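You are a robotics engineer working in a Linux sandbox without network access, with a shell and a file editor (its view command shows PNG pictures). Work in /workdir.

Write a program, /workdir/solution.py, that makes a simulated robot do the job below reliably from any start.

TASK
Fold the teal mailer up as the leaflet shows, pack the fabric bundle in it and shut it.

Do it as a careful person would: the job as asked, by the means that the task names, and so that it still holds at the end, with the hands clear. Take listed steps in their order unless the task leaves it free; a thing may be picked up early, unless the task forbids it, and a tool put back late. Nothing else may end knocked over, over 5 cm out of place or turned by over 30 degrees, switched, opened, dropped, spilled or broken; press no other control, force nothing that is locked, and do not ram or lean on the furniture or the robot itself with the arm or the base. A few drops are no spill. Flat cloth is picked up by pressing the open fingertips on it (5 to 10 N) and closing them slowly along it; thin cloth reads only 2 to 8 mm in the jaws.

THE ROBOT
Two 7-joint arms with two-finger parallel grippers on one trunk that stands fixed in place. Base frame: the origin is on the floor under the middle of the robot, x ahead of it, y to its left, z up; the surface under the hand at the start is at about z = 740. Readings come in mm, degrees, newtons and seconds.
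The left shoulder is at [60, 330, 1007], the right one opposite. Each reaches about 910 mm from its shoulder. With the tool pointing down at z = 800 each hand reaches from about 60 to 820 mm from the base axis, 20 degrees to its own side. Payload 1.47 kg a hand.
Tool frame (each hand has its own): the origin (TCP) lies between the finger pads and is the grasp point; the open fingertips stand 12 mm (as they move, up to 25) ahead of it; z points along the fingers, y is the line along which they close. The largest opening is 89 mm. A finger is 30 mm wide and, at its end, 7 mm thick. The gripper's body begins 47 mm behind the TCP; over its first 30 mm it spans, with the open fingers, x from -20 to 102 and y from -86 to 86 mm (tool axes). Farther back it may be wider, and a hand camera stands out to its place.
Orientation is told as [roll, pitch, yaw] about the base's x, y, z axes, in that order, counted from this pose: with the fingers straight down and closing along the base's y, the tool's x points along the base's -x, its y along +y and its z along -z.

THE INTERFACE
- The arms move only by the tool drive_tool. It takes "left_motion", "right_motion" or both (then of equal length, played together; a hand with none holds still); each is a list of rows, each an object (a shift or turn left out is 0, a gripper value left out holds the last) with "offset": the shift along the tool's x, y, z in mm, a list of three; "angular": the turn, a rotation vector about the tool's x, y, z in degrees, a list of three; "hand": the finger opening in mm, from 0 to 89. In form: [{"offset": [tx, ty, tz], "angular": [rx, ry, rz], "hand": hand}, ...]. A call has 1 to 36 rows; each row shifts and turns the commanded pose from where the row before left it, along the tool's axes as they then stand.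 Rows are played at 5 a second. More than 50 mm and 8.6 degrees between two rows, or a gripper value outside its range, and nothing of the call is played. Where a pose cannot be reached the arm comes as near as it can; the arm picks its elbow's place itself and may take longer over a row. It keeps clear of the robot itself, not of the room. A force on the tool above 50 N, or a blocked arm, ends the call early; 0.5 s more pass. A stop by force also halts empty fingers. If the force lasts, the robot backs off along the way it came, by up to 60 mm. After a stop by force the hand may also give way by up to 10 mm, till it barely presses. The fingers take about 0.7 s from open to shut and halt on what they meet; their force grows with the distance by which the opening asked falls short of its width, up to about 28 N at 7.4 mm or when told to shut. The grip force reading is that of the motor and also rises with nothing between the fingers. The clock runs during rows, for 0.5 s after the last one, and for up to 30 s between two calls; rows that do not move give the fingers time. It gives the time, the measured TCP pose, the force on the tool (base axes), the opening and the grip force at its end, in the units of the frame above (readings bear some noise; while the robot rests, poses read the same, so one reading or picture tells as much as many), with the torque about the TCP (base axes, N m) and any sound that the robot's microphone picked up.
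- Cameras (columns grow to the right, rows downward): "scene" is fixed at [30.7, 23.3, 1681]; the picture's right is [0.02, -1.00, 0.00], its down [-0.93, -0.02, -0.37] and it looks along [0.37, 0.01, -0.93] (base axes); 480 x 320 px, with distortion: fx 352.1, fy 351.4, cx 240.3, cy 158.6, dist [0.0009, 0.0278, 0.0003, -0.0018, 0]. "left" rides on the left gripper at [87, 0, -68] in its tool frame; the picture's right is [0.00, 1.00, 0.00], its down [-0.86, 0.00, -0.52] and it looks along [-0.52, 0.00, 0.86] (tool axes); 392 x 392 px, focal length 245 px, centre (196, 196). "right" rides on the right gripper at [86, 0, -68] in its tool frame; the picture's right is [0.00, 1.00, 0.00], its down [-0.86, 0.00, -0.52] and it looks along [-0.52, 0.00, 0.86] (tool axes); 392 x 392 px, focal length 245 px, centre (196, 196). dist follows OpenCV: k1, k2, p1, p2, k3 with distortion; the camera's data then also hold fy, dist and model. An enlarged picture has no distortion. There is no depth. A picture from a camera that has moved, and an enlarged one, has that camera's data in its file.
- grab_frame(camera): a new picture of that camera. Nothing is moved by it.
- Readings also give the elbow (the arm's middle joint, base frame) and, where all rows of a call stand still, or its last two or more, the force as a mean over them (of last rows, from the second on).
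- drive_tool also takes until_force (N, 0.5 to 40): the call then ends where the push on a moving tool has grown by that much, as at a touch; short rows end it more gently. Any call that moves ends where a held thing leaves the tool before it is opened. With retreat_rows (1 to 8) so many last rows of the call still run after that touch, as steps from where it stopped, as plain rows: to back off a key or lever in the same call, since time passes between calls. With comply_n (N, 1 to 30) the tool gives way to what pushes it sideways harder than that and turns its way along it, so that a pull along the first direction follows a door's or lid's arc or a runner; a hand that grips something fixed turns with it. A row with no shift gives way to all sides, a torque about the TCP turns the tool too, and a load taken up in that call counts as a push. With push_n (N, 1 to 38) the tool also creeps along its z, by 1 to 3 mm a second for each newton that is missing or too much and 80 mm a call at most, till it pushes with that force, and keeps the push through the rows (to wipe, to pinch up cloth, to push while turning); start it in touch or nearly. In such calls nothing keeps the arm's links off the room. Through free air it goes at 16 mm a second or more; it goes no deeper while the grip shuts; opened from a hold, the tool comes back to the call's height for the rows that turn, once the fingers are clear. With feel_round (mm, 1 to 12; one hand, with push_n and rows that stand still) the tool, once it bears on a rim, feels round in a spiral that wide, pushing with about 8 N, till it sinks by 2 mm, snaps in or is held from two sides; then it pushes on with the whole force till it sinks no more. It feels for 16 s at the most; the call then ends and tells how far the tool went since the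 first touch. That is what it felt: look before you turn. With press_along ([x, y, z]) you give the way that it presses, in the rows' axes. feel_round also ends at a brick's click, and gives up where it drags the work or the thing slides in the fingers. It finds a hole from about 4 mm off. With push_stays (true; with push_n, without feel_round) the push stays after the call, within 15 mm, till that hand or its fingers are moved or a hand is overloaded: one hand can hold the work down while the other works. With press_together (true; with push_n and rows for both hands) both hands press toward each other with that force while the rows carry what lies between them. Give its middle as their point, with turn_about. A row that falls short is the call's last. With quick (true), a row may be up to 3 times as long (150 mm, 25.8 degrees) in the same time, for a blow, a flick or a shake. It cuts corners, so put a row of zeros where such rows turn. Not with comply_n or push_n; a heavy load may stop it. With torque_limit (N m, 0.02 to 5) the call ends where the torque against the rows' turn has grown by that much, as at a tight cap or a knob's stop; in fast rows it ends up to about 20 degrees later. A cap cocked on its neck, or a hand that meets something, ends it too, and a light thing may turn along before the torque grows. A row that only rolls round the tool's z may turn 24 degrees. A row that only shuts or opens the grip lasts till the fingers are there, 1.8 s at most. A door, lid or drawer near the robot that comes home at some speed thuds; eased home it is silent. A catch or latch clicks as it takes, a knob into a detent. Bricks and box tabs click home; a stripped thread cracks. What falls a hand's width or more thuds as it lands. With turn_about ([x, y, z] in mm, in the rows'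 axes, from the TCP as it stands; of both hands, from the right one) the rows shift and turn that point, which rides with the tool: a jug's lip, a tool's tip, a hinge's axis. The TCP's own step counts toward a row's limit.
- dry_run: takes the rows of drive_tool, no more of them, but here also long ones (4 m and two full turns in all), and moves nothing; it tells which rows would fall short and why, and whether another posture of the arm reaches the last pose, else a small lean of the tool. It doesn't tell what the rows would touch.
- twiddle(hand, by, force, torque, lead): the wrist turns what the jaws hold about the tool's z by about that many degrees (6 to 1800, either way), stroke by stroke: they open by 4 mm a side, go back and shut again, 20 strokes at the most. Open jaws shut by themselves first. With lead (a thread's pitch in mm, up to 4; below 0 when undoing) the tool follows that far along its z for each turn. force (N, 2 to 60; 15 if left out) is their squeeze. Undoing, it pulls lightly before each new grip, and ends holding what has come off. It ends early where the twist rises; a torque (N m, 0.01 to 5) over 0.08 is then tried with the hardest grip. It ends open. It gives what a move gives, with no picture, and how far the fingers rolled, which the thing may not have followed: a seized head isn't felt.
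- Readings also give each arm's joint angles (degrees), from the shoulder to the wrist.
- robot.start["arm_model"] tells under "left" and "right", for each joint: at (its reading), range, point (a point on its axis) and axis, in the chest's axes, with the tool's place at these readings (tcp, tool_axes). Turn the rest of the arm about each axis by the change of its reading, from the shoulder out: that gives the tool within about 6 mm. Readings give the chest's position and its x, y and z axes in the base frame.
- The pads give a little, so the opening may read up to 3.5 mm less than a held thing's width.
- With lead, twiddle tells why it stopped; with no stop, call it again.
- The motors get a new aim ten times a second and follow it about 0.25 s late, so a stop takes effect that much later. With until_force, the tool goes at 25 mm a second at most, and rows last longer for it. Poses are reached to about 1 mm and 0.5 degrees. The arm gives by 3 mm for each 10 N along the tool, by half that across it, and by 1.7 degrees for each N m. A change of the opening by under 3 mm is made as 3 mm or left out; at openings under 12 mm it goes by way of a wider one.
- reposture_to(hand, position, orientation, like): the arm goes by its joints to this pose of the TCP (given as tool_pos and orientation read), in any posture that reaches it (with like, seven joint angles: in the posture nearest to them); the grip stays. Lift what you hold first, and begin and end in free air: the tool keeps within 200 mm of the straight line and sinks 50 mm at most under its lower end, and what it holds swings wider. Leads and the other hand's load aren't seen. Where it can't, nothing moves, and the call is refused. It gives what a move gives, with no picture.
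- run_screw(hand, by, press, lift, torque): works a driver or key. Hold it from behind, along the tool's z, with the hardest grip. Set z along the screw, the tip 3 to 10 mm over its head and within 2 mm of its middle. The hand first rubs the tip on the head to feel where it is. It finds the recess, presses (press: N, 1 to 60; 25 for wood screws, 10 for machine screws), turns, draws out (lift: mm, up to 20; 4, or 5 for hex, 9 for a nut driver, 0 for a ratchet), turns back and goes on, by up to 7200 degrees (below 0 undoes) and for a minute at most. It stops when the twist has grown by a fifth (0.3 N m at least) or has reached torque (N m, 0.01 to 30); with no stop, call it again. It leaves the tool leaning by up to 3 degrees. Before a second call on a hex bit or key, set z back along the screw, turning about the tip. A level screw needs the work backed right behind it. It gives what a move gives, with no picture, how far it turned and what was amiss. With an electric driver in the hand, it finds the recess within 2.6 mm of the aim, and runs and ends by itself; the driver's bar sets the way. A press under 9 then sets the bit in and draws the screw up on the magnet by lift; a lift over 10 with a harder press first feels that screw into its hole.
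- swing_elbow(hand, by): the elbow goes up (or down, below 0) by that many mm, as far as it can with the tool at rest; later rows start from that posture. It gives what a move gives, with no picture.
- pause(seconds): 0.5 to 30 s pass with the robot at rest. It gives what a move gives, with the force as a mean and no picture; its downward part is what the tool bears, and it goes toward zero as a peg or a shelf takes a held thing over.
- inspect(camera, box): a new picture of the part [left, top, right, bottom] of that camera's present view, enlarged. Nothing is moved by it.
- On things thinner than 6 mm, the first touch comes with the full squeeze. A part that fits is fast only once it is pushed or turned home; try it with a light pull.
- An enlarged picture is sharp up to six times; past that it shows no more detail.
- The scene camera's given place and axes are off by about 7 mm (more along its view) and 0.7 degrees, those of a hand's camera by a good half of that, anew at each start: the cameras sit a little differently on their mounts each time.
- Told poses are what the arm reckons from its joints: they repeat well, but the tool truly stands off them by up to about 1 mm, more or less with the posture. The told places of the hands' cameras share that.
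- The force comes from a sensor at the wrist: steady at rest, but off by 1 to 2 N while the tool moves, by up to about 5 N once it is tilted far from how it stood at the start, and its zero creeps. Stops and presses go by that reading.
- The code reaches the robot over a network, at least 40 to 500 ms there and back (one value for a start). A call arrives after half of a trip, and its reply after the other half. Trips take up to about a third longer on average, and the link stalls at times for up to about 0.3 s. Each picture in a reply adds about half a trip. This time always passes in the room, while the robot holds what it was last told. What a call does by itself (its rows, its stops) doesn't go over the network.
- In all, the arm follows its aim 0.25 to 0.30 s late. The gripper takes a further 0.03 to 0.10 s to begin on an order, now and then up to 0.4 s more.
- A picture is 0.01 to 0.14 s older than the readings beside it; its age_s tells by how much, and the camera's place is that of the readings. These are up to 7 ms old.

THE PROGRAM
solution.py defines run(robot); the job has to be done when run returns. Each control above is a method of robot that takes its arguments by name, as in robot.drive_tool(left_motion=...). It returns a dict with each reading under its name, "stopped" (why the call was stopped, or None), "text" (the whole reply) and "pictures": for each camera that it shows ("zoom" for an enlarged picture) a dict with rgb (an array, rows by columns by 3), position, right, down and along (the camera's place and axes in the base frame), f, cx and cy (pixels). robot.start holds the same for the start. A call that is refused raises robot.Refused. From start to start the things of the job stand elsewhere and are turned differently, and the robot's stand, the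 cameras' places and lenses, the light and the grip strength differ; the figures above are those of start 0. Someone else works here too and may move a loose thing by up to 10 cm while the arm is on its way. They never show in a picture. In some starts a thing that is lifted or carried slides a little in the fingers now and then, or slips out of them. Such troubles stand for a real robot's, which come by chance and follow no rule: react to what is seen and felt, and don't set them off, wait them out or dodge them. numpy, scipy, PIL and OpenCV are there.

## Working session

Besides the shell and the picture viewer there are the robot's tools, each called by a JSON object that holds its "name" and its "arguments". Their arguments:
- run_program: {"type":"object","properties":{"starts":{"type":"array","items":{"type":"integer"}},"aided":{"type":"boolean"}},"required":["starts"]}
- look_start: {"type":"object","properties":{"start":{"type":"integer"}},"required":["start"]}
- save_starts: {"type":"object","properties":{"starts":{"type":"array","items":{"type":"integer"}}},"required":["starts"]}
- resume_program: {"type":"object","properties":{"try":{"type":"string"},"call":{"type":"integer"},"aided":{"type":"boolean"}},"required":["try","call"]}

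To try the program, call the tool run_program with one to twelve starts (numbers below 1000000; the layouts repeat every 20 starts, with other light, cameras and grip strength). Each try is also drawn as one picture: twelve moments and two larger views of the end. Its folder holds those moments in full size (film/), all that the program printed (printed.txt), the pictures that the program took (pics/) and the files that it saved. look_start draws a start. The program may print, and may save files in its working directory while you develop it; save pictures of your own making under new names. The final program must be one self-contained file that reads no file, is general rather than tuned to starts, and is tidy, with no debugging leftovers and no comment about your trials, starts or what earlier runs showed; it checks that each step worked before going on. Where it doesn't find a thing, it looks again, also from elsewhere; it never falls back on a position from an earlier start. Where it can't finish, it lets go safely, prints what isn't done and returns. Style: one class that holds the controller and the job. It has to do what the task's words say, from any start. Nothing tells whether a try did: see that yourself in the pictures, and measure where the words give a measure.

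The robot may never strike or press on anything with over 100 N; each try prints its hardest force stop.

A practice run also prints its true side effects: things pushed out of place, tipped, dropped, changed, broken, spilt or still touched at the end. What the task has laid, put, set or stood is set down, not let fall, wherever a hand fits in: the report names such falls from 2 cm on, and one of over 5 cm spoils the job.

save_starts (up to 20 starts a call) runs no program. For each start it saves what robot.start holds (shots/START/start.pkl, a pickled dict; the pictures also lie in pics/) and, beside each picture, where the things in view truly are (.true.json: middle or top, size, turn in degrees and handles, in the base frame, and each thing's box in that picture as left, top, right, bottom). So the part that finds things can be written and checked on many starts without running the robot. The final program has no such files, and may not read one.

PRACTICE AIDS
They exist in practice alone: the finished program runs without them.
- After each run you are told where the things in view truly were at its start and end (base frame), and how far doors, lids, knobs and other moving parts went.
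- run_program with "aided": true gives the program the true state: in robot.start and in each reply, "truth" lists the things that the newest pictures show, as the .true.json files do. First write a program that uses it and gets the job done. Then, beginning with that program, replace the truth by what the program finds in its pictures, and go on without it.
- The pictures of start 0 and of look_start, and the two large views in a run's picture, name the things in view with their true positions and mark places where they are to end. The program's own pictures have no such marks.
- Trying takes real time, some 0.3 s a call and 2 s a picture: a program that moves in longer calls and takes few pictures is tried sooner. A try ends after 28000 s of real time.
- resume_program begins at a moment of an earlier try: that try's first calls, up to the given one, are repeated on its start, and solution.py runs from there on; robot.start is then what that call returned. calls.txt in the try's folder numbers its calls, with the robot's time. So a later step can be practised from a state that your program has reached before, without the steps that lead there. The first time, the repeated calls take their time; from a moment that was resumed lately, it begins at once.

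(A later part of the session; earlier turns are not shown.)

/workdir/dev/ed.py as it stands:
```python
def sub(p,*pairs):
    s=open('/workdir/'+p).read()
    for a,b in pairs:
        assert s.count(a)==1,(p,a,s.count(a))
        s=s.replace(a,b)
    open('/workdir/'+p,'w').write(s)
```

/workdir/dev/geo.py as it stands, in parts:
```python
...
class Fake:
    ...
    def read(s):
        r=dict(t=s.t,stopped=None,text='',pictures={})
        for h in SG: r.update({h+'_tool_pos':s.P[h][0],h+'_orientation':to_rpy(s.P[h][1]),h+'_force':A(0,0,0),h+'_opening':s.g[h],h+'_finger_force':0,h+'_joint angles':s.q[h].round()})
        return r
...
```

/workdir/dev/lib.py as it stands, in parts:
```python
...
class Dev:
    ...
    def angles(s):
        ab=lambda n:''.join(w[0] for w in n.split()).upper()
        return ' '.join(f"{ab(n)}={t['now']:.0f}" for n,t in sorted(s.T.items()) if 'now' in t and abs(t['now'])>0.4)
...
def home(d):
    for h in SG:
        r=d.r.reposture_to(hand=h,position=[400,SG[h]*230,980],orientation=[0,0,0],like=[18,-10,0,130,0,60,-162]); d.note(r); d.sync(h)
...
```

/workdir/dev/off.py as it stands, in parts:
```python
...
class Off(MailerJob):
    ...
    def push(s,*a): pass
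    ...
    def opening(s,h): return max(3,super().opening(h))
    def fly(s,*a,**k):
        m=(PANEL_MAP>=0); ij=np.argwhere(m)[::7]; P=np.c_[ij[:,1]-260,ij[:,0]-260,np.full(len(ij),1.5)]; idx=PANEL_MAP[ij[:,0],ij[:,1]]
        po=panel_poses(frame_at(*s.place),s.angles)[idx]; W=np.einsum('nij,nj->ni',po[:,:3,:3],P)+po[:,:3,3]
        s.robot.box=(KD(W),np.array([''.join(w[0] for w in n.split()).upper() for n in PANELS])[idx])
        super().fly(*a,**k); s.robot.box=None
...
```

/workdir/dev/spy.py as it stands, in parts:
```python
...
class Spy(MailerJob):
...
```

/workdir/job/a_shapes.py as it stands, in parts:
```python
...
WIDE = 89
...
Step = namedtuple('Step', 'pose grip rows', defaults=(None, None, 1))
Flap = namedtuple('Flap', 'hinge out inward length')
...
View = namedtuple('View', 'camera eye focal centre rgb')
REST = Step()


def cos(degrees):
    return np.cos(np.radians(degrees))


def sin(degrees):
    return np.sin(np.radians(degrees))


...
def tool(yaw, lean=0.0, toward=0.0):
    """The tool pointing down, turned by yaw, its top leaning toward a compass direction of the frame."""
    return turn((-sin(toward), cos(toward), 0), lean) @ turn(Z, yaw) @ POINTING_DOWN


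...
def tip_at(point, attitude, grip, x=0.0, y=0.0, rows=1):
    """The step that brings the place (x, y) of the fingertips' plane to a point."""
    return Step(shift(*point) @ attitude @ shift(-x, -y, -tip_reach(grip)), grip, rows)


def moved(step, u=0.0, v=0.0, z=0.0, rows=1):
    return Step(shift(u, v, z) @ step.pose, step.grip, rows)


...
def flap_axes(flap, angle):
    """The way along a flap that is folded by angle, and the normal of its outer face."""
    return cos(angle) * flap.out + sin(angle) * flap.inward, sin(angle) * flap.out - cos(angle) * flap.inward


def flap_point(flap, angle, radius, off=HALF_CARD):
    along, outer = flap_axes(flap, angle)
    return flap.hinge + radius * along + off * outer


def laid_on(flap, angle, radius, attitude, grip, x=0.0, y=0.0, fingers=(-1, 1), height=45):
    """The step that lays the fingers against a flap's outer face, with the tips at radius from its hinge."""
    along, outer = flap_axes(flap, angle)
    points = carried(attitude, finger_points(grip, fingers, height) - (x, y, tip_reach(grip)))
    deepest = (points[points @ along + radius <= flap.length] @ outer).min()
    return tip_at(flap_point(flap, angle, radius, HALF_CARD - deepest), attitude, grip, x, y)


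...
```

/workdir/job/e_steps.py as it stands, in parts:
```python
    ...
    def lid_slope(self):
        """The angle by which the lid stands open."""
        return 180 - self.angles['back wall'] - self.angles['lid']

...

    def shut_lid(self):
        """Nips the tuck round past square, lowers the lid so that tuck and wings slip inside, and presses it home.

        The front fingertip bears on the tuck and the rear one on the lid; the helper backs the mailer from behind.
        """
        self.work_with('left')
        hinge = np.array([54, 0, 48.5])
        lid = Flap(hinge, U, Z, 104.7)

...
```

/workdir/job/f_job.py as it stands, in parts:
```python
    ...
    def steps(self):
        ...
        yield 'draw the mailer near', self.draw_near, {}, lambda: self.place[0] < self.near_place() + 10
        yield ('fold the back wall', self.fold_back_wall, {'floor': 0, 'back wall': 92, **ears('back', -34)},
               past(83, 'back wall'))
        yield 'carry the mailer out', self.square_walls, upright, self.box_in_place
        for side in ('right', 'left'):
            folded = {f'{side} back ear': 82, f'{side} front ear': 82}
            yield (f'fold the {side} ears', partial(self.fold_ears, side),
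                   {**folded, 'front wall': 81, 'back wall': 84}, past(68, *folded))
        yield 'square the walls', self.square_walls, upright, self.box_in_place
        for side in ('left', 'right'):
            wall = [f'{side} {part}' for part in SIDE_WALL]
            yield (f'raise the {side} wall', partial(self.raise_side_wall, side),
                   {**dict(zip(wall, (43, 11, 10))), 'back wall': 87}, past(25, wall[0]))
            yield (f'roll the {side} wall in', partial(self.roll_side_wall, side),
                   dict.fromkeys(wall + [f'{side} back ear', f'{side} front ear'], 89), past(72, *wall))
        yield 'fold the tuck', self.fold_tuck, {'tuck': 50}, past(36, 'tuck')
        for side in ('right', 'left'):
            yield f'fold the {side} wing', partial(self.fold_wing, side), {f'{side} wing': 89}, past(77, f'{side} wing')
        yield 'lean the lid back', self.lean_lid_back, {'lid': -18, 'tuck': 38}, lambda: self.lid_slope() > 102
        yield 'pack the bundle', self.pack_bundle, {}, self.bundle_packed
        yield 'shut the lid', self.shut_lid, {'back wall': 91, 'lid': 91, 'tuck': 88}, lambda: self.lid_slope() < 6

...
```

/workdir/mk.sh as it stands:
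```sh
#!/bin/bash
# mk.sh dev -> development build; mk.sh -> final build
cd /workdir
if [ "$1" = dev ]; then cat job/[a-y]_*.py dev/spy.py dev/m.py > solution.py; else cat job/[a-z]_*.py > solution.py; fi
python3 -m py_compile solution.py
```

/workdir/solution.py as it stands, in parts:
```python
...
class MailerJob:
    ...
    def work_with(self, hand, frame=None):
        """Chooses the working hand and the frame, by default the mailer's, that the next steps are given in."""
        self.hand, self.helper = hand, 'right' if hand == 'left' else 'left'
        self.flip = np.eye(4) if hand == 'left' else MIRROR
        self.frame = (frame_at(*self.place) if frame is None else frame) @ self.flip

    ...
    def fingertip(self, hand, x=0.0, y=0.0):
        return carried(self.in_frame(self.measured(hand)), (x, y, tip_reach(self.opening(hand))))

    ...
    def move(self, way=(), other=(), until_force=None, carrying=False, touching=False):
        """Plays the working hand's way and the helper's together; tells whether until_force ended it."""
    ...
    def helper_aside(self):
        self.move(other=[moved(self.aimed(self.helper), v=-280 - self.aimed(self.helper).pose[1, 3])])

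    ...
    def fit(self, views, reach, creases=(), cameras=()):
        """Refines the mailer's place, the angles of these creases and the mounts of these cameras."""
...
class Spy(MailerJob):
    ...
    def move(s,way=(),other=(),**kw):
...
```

```bash
cd /workdir && cat job/c_eyes.py job/d_survey.py; cat sv.sh lg.sh; ls runs | tail -15
```

```text
    # Seeing

    def look(self, camera):
        picture = self.note(self.robot.grab_frame(camera=camera))['pictures'][camera]
        eye = shift(*picture['position'])
        eye[:3, :3] = np.array([picture[axis] for axis in ('right', 'down', 'along')]).T
        return View(camera, eye, picture['f'], np.array([picture['cx'], picture['cy']]),
                    cv2.GaussianBlur(picture['rgb'].astype(np.float32), (0, 0), 0.5))

    def eye(self, view, mounts=None):
        """A camera's pose, corrected for how it truly sits on its mount and for what its arm misjudges."""
        mount = (mounts or self.mounts)[view.camera]
        return shift(*mount[6:]) @ view.eye @ shift(*mount[:3]) @ turn(mount[3:6], 1.0)

    def look_round(self, yaw=None, height=260):
        """Lifts both hands to either side of the mailer and takes a picture with each."""
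        self.work_with('left', frame_at(np.clip(self.place[0], 300, 450), np.clip(self.place[1], -60, 60)))
        steps = []
        for hand in SIGN:
            own = yaw if yaw is not None else (0, 0, 180, 270, 270)[round(self.own_yaw(hand, self.aim[hand]) / 90)]
            steps.append(Step(shift(20 - 80 * cos(own), 125, height) @ tool(own), WIDE))
        self.fly(steps[0], mirrored(steps[1]))
        self.move([REST], [REST])
        self.views = [self.look(hand) for hand in SIGN]

    def search(self, views, xs, ys, yaws):
        """The place among these at which most of the mailer falls on teal."""
        cells = np.stack(np.meshgrid(np.arange(-96, 250, 22), np.arange(-198, 200, 22), HALF_CARD), -1).reshape(-1, 3)
        cells = cells[panel_at(cells) >= 0]
        poses = panel_poses(np.eye(4), self.angles)[panel_at(cells)]
        points = np.einsum('nij,nj->ni', poses[:, :3, :3], cells) + poses[:, :3, 3]
        spots = np.array([(x, y, 0) for x in xs for y in ys])
        best = []
        for yaw in yaws:
            placed = spots[:, None] + carried(frame_at(0, 0, yaw), points)
            score = sum((tealness(colours_at(view, self.eye(view), placed)) > 0.15).mean(1) for view in views)
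            best.append((score.max() / len(views), *spots[score.argmax(), :2], yaw))
        return max(best)[0], np.array(max(best)[1:], float)

    def find_edges(self, view, poses, reach):
        """Looks for the mailer's edges within reach of where they should be.

        Gives each edge point's panel and place on the blank, the plane through the camera on which it was seen,
        and how far off that is; the last is infinite where nothing was seen.
        """
        eye = self.eye(view)
        panel, flat, point, along, aside = visible_edges(poses, eye[:3, 3])
        offsets = np.arange(-reach - 2, reach + 2.1, 0.5)
        colours = colours_at(view, eye, point[:, None] + offsets[:, None] * aside[:, None])
        teal = tealness(colours)
        on_finger = ((colours.max(-1) < 0.4 * np.median(view.rgb.max(-1))) & (teal < 0.1)).mean(1) > 0.55
        in_view = ~np.isnan(teal).any(1) & ~on_finger
        green = np.nan_to_num(colours[..., 1] - colours[..., 0])
        step = green[:, :-4] - green[:, 4:]
        clear = (teal[:, :-8] > 0.12) & (teal[:, 8:] < 0.7 * teal[:, :-8])
        merit = np.where(clear, step[:, 2:-2], 0) * (1 - 0.6 * (offsets[4:-4] / reach) ** 2)
        rows, peak = np.arange(len(point)), merit.argmax(1)
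        window = peak[:, None] + np.arange(5)
        weights = np.maximum(step[rows[:, None], window] - 0.5 * step[rows, peak + 2][:, None], 1e-6)
        off = (weights * offsets[2:-2][window]).sum(1) / weights.sum(1)
        planes = unit(np.cross(along, point + off[:, None] * aside - eye[:3, 3]))
        planes *= np.sign(dot(planes, aside))[:, None]
        off[merit[rows, peak] < 4] = np.inf
        return panel[in_view], flat[in_view], (planes @ eye[:3, :3])[in_view], off[in_view]

    def agreement(self, views, angles, within=2.0):
        """How many edge points of the mailer, folded like this, the pictures bear out, and how many they deny."""
        poses = panel_poses(frame_at(*self.place), angles)
        near = np.concatenate([np.abs(self.find_edges(view, poses, within + 1)[3]) < within for view in views])
        return near.sum(), (~near).sum()

    def fit(self, views, reach, creases=(), cameras=()):
        """Refines the mailer's place, the angles of these creases and the mounts of these cameras."""
        poses = panel_poses(frame_at(*self.place), self.angles)
        found = [self.find_edges(view, poses, reach) for view in views]
        found = [[part[np.isfinite(edges[3])] for part in edges[:3]] for edges in found]
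        start = np.concatenate([self.place, [self.angles[name] for name in creases],
                                *[self.mounts[camera] for camera in cameras]])
        usual = np.concatenate([start[:3 + len(creases)], np.zeros(len(MOUNT_SPREAD) * len(cameras))])
        spread = np.array([30, 30, 10] + [3] * len(creases) + MOUNT_SPREAD * len(cameras))
        scale = max(0.7, reach / 3) if reach > 3 else 0.7

        def unpack(values):
            mounts = values[3 + len(creases):].reshape(-1, len(MOUNT_SPREAD))
            return (values[:3], {**self.angles, **dict(zip(creases, values[3:]))},
                    {**self.mounts, **dict(zip(cameras, mounts))})

        def misfit(values):
            place, angles, mounts = unpack(values)
            placed = panel_poses(frame_at(*place), angles)
            parts = [(values - usual) / spread]
            for view, (panel, flat, planes) in zip(views, found):
                seen = (np.linalg.inv(self.eye(view, mounts)) @ placed)[panel]
                off = dot(planes, np.einsum('nij,nj->ni', seen[:, :3, :3], flat) + seen[:, :3, 3]) / scale
                parts.append(np.sign(off) * np.sqrt(np.log1p(off ** 2)))
            return np.concatenate(parts)

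        self.place, self.angles, self.mounts = unpack(least_squares(misfit, start, x_scale=spread, max_nfev=15).x)
    def find_blank(self):
        """Finds the flat blank and, seeing it from opposite sides, learns how the hands' cameras sit."""
        for hand in SIGN:
            self.reposture(hand, (400, SIGN[hand] * 230, TABLE + 260), 0)
        for spread in (0, -120, 120):
            if spread:
                self.work_with('left', frame_at(400, spread))
                spot = Step(shift(0, 200, 300) @ tool(15), WIDE)
                self.fly(spot, mirrored(spot))
            views = [self.look(camera) for camera in self.mounts]
            cover, self.place = self.search(views, range(200, 651, 20), range(-300, 451, 20), range(-180, 180, 10))
            if cover > 0.3:
                break
        else:
            raise RuntimeError('the mailer is not to be seen')
        views = [view for view in views if view.camera in SIGN]
        for yaw in (0, 180):
            self.look_round(yaw)
            views += self.views
        self.search_near(views[2:], 45, 12)
        self.calibrate(views)
        self.table_edge = self.find_table_edge()

    def calibrate(self, views):
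        self.fit(views, 16)
        for reach in (16, 12, 8, 5, 3, 3):
            self.fit(views, reach, cameras=tuple(SIGN))

    def search_near(self, views, distance, degrees):
        x, y, yaw = self.place
        offsets = np.linspace(-distance, distance, 19)
        self.place = self.search(views, x + offsets, y + offsets, yaw + np.arange(-degrees, degrees + 1, 3))[1]

    def find_table_edge(self):
        """The x at which the table ends toward the robot: the first sharp darkening on the way from the mailer."""
        xs = np.arange(110.0, 380.0)
        points = np.stack(np.meshgrid(xs, np.arange(-320, 321, 5), TABLE), -1)[:, :, 0]
        colours = np.vstack([colours_at(view, self.eye(view), points) for view in self.views])
        light = np.where(tealness(colours) < 0.03, np.log(colours.sum(-1) + 30), np.nan)
        drops = np.ma.masked_invalid(light[:, 8:] - light[:, :-8])
        drop = np.where(drops.count(0) > 20, np.ma.median(drops, 0).filled(0), 0)
        last = np.flatnonzero(drop > 0.35 * drop.max())[-1]
        near = slice(max(0, last - 9), last + 1)
        return np.average(xs[4:-4][near], weights=np.maximum(drop[near], 1e-3) ** 2)

    def survey(self, hoped=None):
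        """Looks at the mailer afresh and measures its place and its angles, given those that a step should leave."""
        before = self.place, self.angles
        for height in (260, 310):
            self.look_round(height=height)
            for moved_by in (0, 135):
                self.place, self.angles = before
                if moved_by:
                    self.search_near(self.views, moved_by, 36)
                    self.search_near(self.views, 18, 6)
                self.measure(hoped or {})
                if self.match() > 0.6:
                    return
        raise RuntimeError('the mailer does not look as it should')

    def match(self):
        borne_out, denied = self.agreement(self.views, self.angles)
        return borne_out / max(1, borne_out + denied)

    @staticmethod
    def guesses(crease):
        """How else a crease may stand after work on it; a side wall that is not locked springs open as a whole."""
        side, _, part = crease.partition(' ')
        if part == SIDE_WALL[0]:
            loose = [(outer, bend, bend) for outer in range(0, 51, 10) for bend in (0, 10)]
            loose += [(outer, 40, inner) for outer in range(38, 59, 5) for inner in (10, 35, 58)]
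            return [dict(zip((f'{side} {name}' for name in SIDE_WALL), state)) for state in loose]
        if part in SIDE_WALL:
            return []
        return [{crease: angle} for angle in (range(0, 13, 3) if crease == 'floor' else range(-44, 116, 4))]

    def measure(self, hoped):
        def merit(guess):
            return np.subtract(*self.agreement(self.views, {**self.angles, **guess}, 3.0)) - (6 if guess else 0)

        worked = [name for name in PANELS if abs(hoped.get(name, self.angles[name]) - self.angles[name]) > 8]
        self.angles = {**self.angles, **hoped}
        for reach in (14, 7):
            self.fit(self.views, reach, ['back wall'])
        for name in worked:
            self.angles.update(max([{}, *self.guesses(name)], key=merit))
        for reach in (5, 3):
            self.fit(self.views, reach, sorted({'front wall', 'back wall', 'lid', *worked} - {'floor'}))

    def spot_bundle(self, view, base=0.0):
        """The middle and the yaw of the bundle's long side from its pink top, or None; base is its underside's z."""
        eye = self.eye(view)
        pink = cv2.morphologyEx((pinkness(view.rgb) > 0.07).astype(np.uint8), cv2.MORPH_OPEN, np.ones((3, 3)))
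        rows, columns = np.nonzero(pink)
        if len(rows) < 30:
            return None
        rays = np.c_[(np.c_[columns, rows] + 0.5 - view.centre) / view.focal, np.ones(len(rows))] @ eye[:3, :3].T
        points = (eye[:3, 3] + rays * (TABLE + base + BUNDLE_HEIGHT - eye[2, 3]) / rays[:, 2:])[:, :2]
        points = points[np.linalg.norm(points - np.median(points, 0), axis=1) < BUNDLE_LENGTH + 10]
        if len(points) < 30:
            return None
        middle, sides, yaw = cv2.minAreaRect(points.astype(np.float32))
        if abs(max(sides) - BUNDLE_LENGTH) > 22 or abs(min(sides) - BUNDLE_WIDTH) > 22:
            return None
        return np.array([*middle, yaw if sides[0] > sides[1] else yaw + 90])

    def find_bundle(self):
        for view in self.views[::-1] + [self.look('scene')]:
            found = self.spot_bundle(view)
            if found is not None:
                return found
        for x, y in ((420, -230), (340, -280), (520, -200), (420, -60), (420, 230), (520, 200)):
            self.work_with('left' if y > 0 else 'right', frame_at(0, 0))
            self.fly(Step(shift(x, abs(y), 260) @ tool(20), WIDE), Step(shift(400, -280, 260) @ tool(-20), WIDE))
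            found = self.spot_bundle(self.look(self.hand))
            if found is not None:
                return found
        raise RuntimeError('the bundle is not to be seen')

#!/bin/bash
# sv.sh RUN [pattern]: survey lines, compact
grep -E '^#|STOP|!!' /workdir/runs/$1/log.txt | grep -E "${2:-.}" | sed -E 's/ +/ /g; s/\[ /[/g; s/; the commanded.*//; s/stopped in //; s/\(the readings.*//; s/ t[0-9]+ / /; s/ (the|in)( |:)/\2/g; s/match /m/; s/place //; s/ (L|R)(FE|BE|OW)=(8[0-9]|90)( |$)/\4/g; s/ (L|R)(FE|BE|OW)=(8[0-9]|90)( |$)/\4/g' | cut -c1-${W:-190}
#!/bin/bash
# compact log: lg.sh run [from-pattern]
sed -n "/${2:-.}/,\$p" /workdir/runs/$1/log.txt | grep -v -E ' (fly|look_roun|let_go) ' | sed -E 's/ +/ /g; s/\[ /[/g; s/R(F|B)E=[0-9]+ //g; s/stopped in //; s/ tilt 0//; s/ O\[[^]]*\]/ O/' | sed -z 's/\n peek//g' | cut -c1-${W:-170}
060_start1
060_start12
060_start15
060_start2
060_start7
061_start20
061_start23
061_start24
061_start25
061_start26
061_start27
061_start28
061_start29
061_start30
061_start31
```

```bash
cd /workdir && cat > /tmp/e1.py <<'EOF'
exec(open('/workdir/dev/ed.py').read())
sub('job/d_survey.py',
("""        self.angles = {**self.angles, **hoped}
        for reach in (14, 7):
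            self.fit(self.views, reach, ['back wall'])
        for name in worked:
""","""        unsure = [name for name in worked if min(hoped[name], self.angles[name]) < 60]
        self.angles = {**self.angles, **hoped}
        for reach in (14, 7):
            self.fit(self.views, reach, ['back wall'])
        for name in unsure:
"""))
sub('job/f_job.py',
("""        yield 'square the walls', self.square_walls, upright, self.box_in_place
""",""),
("""            yield (f'roll the {side} wall in'""","""            if side == 'left':
                yield 'square the walls', self.square_walls, upright, self.box_in_place
            yield (f'roll the {side} wall in'"""),
("""        yield 'shut the lid',""","""        yield 'lower the lid', self.lower_lid, {'lid': 46, 'tuck': 57}, lambda: self.lid_slope() < 65
        yield 'shut the lid',"""))
sub('job/a_shapes.py',
("""REST = Step()
""","""REST = Step()
LID = Flap(np.array([54, 0, 48.5]), U, Z, 104.7)
"""),
("""def laid_on(""",'''def tuck_on(slope):
    """The tuck of a lid that stands open by slope."""
    along, outer = flap_axes(LID, 180 - slope)
    return Flap(LID.hinge + LID.length * along, along, -outer, 42)


def laid_on('''))
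s=open('job/e_steps.py').read()
i=s.index('    def shut_lid(self):')
s=s[:i]+'''    def lower_lid(self):
        """Presses on the tuck's edge until the tuck is bent past square, and swings the lid down by it."""
        self.work_with('right')

        def pressing(slope, bend, rows=2):
            attitude = tool(180, np.interp(slope, (84, 108), (-10, 15)))
            return laid_on(tuck_on(slope), bend, 41.9, attitude, WIDE)._replace(rows=rows)

        slope, bend = self.lid_slope(), self.angles['tuck']
        way = [pressing(slope - drop, max(bent, bend))
               for drop, bent in ((0, 0), (2, 47), (4, 55), (7, 63), (10, 71), (16, 86), (22, 99), (28, 110))]
        way += [pressing(low, bent) for low, bent in ((70, 100), (55, 84), (40, 70), (25, 62), (15, 60))
                if low < slope - 32]
        self.helper_aside()
        self.fly(moved(way[0], z=14))
        self.move(way + [REST, pressing(25, 60), pressing(40, 58), pressing(55, 55)])

    def shut_lid(self):
        """Nips the tuck round past square, lowers the lid so that the tuck slips inside, and presses it home.

        The front fingertip bears on the tuck and the rear one on the lid; the helper backs the mailer from behind.
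        """
        self.work_with('left')

        def nip(slope, bend, deeper=0.0):
            lean = np.interp(slope, (25, 60), (17, 8))
            point = flap_point(tuck_on(slope), bend, np.interp(bend, (70, 110), (28, 23)))
            along, outer = flap_axes(LID, 180 - slope)
            grip = min(60, ((LID.hinge - point) @ outer + 4) / (np.array([cos(lean), 0, sin(lean)]) @ outer))
            return tip_at(point - deeper * along, tool(270, lean, 180), grip, y=-grip / 2, rows=2)

        def pressing(slope, lean, grip, z=0.0, rows=1):
            point = flap_point(LID, 180 - slope, 58) + (2, 0, z)
            return tip_at(point, tool(270, lean, 180), grip, y=grip / 2, rows=rows)

        def backing(u, z=35, v=0, rows=1):
            return tip_at((u, v, z), tool(180, 30), WIDE, x=-15, rows=rows)

        def shortfall(slope, bend):
            """The arms and the mailer give way, so the tuck's bend is judged by the distance between the two hands."""
            felt_hinge = np.array([self.fingertip(self.helper, x=-15)[0] - 2, 0, LID.hinge[2]])
            felt = self.fingertip(self.hand, y=-self.opening(self.hand) / 2) - felt_hinge
            return np.linalg.norm(felt[::2]) - np.linalg.norm(flap_point(tuck_on(slope), bend, 23) - LID.hinge)

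        slope, bend = self.lid_slope(), self.angles['tuck']
        self.fly(moved(nip(slope, bend), z=12), backing(90, 60, -190), height=200)
        self.move(other=[backing(90, 50), backing(70, rows=2), backing(56.5, rows=3)])
        self.move([nip(slope, bend), nip(slope / 2 + 11, bend + 4), nip(22, bend + 8)])
        deeper = 2.0
        for states in (((25, 78), (27, 85), (29, 92), (30, 105)), ((30, 118),), ((27, 118), (24, 118)),
                       ((21, 118), (18, 114), (15, 111))):
            self.move([nip(*state, deeper) for state in states] + [REST])
            deeper += np.clip(shortfall(*states[-1]), -2, 5)
        self.move([pressing(15, 13, 52), pressing(14, 8, 62), pressing(12, 4, 76)]
                  + [pressing(low, 0, WIDE) for low in (10, 7, 4, 2, 0)] + [pressing(0, 0, WIDE, -4, 2), REST])
        self.push(self.hand, -Z, 15, 2.4)
        self.move([pressing(0, 0, WIDE, 3, 3), pressing(0, 0, WIDE, 25, 3)], [backing(80, rows=2), backing(90, 50)])
'''
open('job/e_steps.py','w').write(s)
EOF
python3 /tmp/e1.py && python3 dev/res.py 061_start23 20 'lower the lid' "Spy.PEEK=('lower_lid','shut_lid'); Spy.CHUNK=2; Spy.ONCE=('lower','shut')" && sed -n '/def helper_aside/,+2p' solution.py && ./sv.sh 061_start23 '#(19|20|21)' && cat dev/off.py | head -40
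```

```text
try 061_start23 call 282
    def helper_aside(self):
        self.move(other=[moved(self.aimed(self.helper), v=-280 - self.aimed(self.helper).pose[1, 3])])

#19 call 265 lean lid back: [366.2 0.5 0. ] err [0.2 -0.2 0. ] m0.85 L=-17(+4) T=38(-4) LW=89 LWT=80(+8) LIW=99(-10) RW=88(-5) RWT=87 RIW=92(-3)
#20 call 282 pack bundle: [369.9 1. -0. ] err [-0.1 0. -0. ] m0.85 FW=90 BW=89 L=-17(+5) T=38(-4) LW=89 LWT=80(+8) LIW=99(-10) RW=88(-5) RWT=87 RIW=92(-3)
#21 call 302 shut lid: [371. 1.5 -0.5] err [0.2 -0.1 -0.2] m0.97 FW=91 BW=91 L=53 T=34 LW=89 LWT=80(+8) LIW=99(-10) RW=88(-5) RWT=87 RIW=92(-3)
"offline kinematic run of the real program"
import sys; sys.path.insert(0,'/workdir/dev')
import geo,kin,json,glob,numpy as np
from scipy.spatial import cKDTree as KD
G={}; exec(''.join(open(f).read() for f in sorted(glob.glob('/workdir/job/[a-y]_*.py'))),G); globals().update({k:v for k,v in G.items() if k[:2]!='__'})
class Refused(Exception): pass
class Off(MailerJob):
    def __init__(s,st):
        r=geo.Fake(); r.Refused=Refused; super().__init__(r)
        T={t['name']:t for f in glob.glob(f'/workdir/shots/{st}/pics/*.true.json') for t in json.load(open(f))['things']}
        m=T['teal mailer']; s.place=np.array([*m['centre'][:2],wrapped(m['yaw']+90)]); b=T['fabric bundle']; s.bundle=np.array([*b['centre'][:2],b['yaw']])
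        s.table_edge={0:165,3:185}.get(st,237 if s.place[0]>352 else 200); s.packed=False
    def find_blank(s):
        for hand in SIGN: s.reposture(hand,(400,SIGN[hand]*230,TABLE+260),0)
        for yaw in (0,180): s.look_round(yaw)
        s.robot.report('find')
    def look(s,c): return None
    def survey(s,c=()): s.look_round()
    def push(s,*a): pass
    def even_out(s,*a): pass
    def overbend(s,*a): pass
    def spot_bundle(s,v,base=0): return s.bundle
    def grip_bundle(s): s.move([Step(None,52)]); return True
    def park_bundle(s):
        super().park_bundle(); s.bundle=np.array([*s.aim['right'][:2,3],s.bundle[2]])
    def pack_bundle(s): super().pack_bundle(); s.packed=True
    def bundle_packed(s): return s.packed
    def opening(s,h): return max(3,super().opening(h))
    def fly(s,*a,**k):
        m=(PANEL_MAP>=0); ij=np.argwhere(m)[::7]; P=np.c_[ij[:,1]-260,ij[:,0]-260,np.full(len(ij),1.5)]; idx=PANEL_MAP[ij[:,0],ij[:,1]]
        po=panel_poses(frame_at(*s.place),s.angles)[idx]; W=np.einsum('nij,nj->ni',po[:,:3,:3],P)+po[:,:3,3]
        s.robot.box=(KD(W),np.array([''.join(w[0] for w in n.split()).upper() for n in PANELS])[idx])
        super().fly(*a,**k); s.robot.box=None
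    def carry_out(s,name,*a):
        super().carry_out(name,*a); s.robot.report(name[:22])
        if name.startswith('lay') and SHORT: raise SystemExit
st=int(sys.argv[1]); SHORT=len(sys.argv)>2
J=Off(st); print('==',st,J.place,J.bundle); J.run()
```

{"name": "resume_program", "arguments": {"try": "061_start23", "call": 282, "aided": true}}

```text
start 23: the program ran to its end; ended at 737 s after 32 calls; force stops 1, the hardest at 56 N; side effects: none; picture: runs/062_start23/film.png
truly, at the start (base frame, mm): teal mailer middle [351.0, 116.0, 741.0], turned -124.0 degrees; fabric bundle middle [409.0, -164.0, 755.0], turned 4.0 degrees; teal mailer inside top [354.0, 114.0, 743.0], turned -124.0 degrees; teal mailer left wall top middle [438.0, 243.0, 741.0], turned to 0.0 degrees (shut 90.0, open 0.0); teal mailer left inner wall middle [453.0, 265.0, 741.0], turned to 0.0 degrees (shut 90.0, open 0.0); teal mailer left outer wall middle [423.0, 221.0, 741.0], turned to 0.0 degrees (shut 90.0, open 0.0); teal mailer left front ear middle [358.0, 261.0, 741.0], turned to -0.0 degrees (shut 90.0, open 0.0); teal mailer right lid wing middle [417.0, -61.0, 741.0], turned to 0.0 degrees (shut 90.0, open 0.0); teal mailer left back ear middle [483.0, 175.0, 741.0], turned to 0.0 degrees (shut 90.0, open 0.0); teal mailer right back ear middle [344.0, -28.0, 741.0], turned to 0.0 degrees (shut 90.0, open 0.0); teal mailer right wall top middle [264.0, -10.0, 741.0], turned to 0.0 degrees (shut 90.0, open 0.0); teal mailer right outer wall middle [279.0, 12.0, 741.0], turned to 0.0 degrees (shut 90.0, open 0.0); teal mailer right inner wall middle [249.0, -32.0, 741.0], turned to 0.0 degrees (shut 90.0, open 0.0); teal mailer lid middle [477.0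, 30.0, 741.0], turned to -0.0 degrees (shut 90.0, open 0.0); teal mailer front wall middle [287.0, 160.0, 741.0], turned to 0.0 degrees (shut 90.0, open 0.0); teal mailer left lid wing middle [540.0, 118.0, 741.0], turned to 0.0 degrees (shut 90.0, open 0.0)
truly, at the end (base frame, mm): teal mailer middle [277.0, 169.0, 741.0], turned -135.0 degrees; fabric bundle middle [366.0, -1.0, 755.0], turned 90.0 degrees; teal mailer inside top [280.0, 166.0, 743.0], turned -135.0 degrees; teal mailer tuck flap middle [300.0, 146.0, 907.0], turned to 43.8 degrees (shut 90.0, open 0.0); teal mailer lid middle [312.0, 134.0, 841.0], turned to 1.6 degrees (shut 90.0, open 0.0); teal mailer left lid wing middle [380.0, 215.0, 842.0], turned to 35.9 degrees (shut 90.0, open 0.0); teal mailer right lid wing middle [235.0, 57.0, 842.0], turned to 0.8 degrees (shut 90.0, open 0.0); teal mailer left wall top middle [348.0, 240.0, 789.0], turned to 85.2 degrees (shut 90.0, open 0.0); teal mailer left inner wall middle [345.0, 237.0, 766.0], turned to 93.9 degrees (shut 90.0, open 0.0); teal mailer back wall middle [314.0, 131.0, 765.0], turned to 91.5 degrees (shut 90.0, open 0.0); teal mailer left outer wall middle [350.0, 242.0, 765.0], turned to 89.4 degrees (shut 90.0, open 0.0); teal mailer front wall middle [238.0, 208.0, 765.0], turned to 88.3 degrees (shut 90.0, open 0.0); teal mailer right inner wall middle [187.0, 80.0, 799.0], turned to 74.8 degrees (shut 90.0, open 0.0); teal mailer right back ear middle [227.0, 76.0, 763.0], turned to 87.4 degrees (shut 90.0, open 0.0); teal mailer right front ear middle [182.0, 119.0, 764.0], turned to 84.3 degrees (shut 90.0, open 0.0); teal mailer right wall top middle [179.0, 71.0, 778.0], turned to 6.3 degrees (shut 90.0, open 0.0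)
truly, parts that move: teal mailer left wall top turns from 90 (shut) to 0 (open) degrees: 0 at the start, 0 to 86.3 on the way, 85.2 at the end; teal mailer left inner wall turns from 90 (shut) to 0 (open) degrees: 0 at the start, 0 to 110 on the way, 93.9 at the end; teal mailer left outer wall turns from 90 (shut) to 0 (open) degrees: 0 at the start, 0 to 90.6 on the way, 89.4 at the end; teal mailer left front ear turns from 90 (shut) to 0 (open) degrees: -0 at the start, -70.2 to 150.7 on the way, 89.4 at the end; teal mailer right lid wing turns from 90 (shut) to 0 (open) degrees: 0 at the start, -1.4 to 1.5 on the way, 0.8 at the end; teal mailer left back ear turns from 90 (shut) to 0 (open) degrees: 0 at the start, -58.2 to 119.8 on the way, 89.5 at the end; teal mailer right back ear turns from 90 (shut) to 0 (open) degrees: 0 at the start, -58.2 to 119.8 on the way, 87.4 at the end; teal mailer right wall top turns from 90 (shut) to 0 (open) degrees: 0 at the start, -0.4 to 18.6 on the way, 6.3 at the end
Not done: lower the lid, and all that follows it (the mailer does not look as it should).
```

```bash
cd /workdir && cat > dev/m.py <<'EOF'
def run(robot):
    Spy.PEEK=('lower_lid','shut_lid'); Spy.CHUNK=2
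    Spy(robot).run()
EOF
./mk.sh dev
```

```text
(no output)
```

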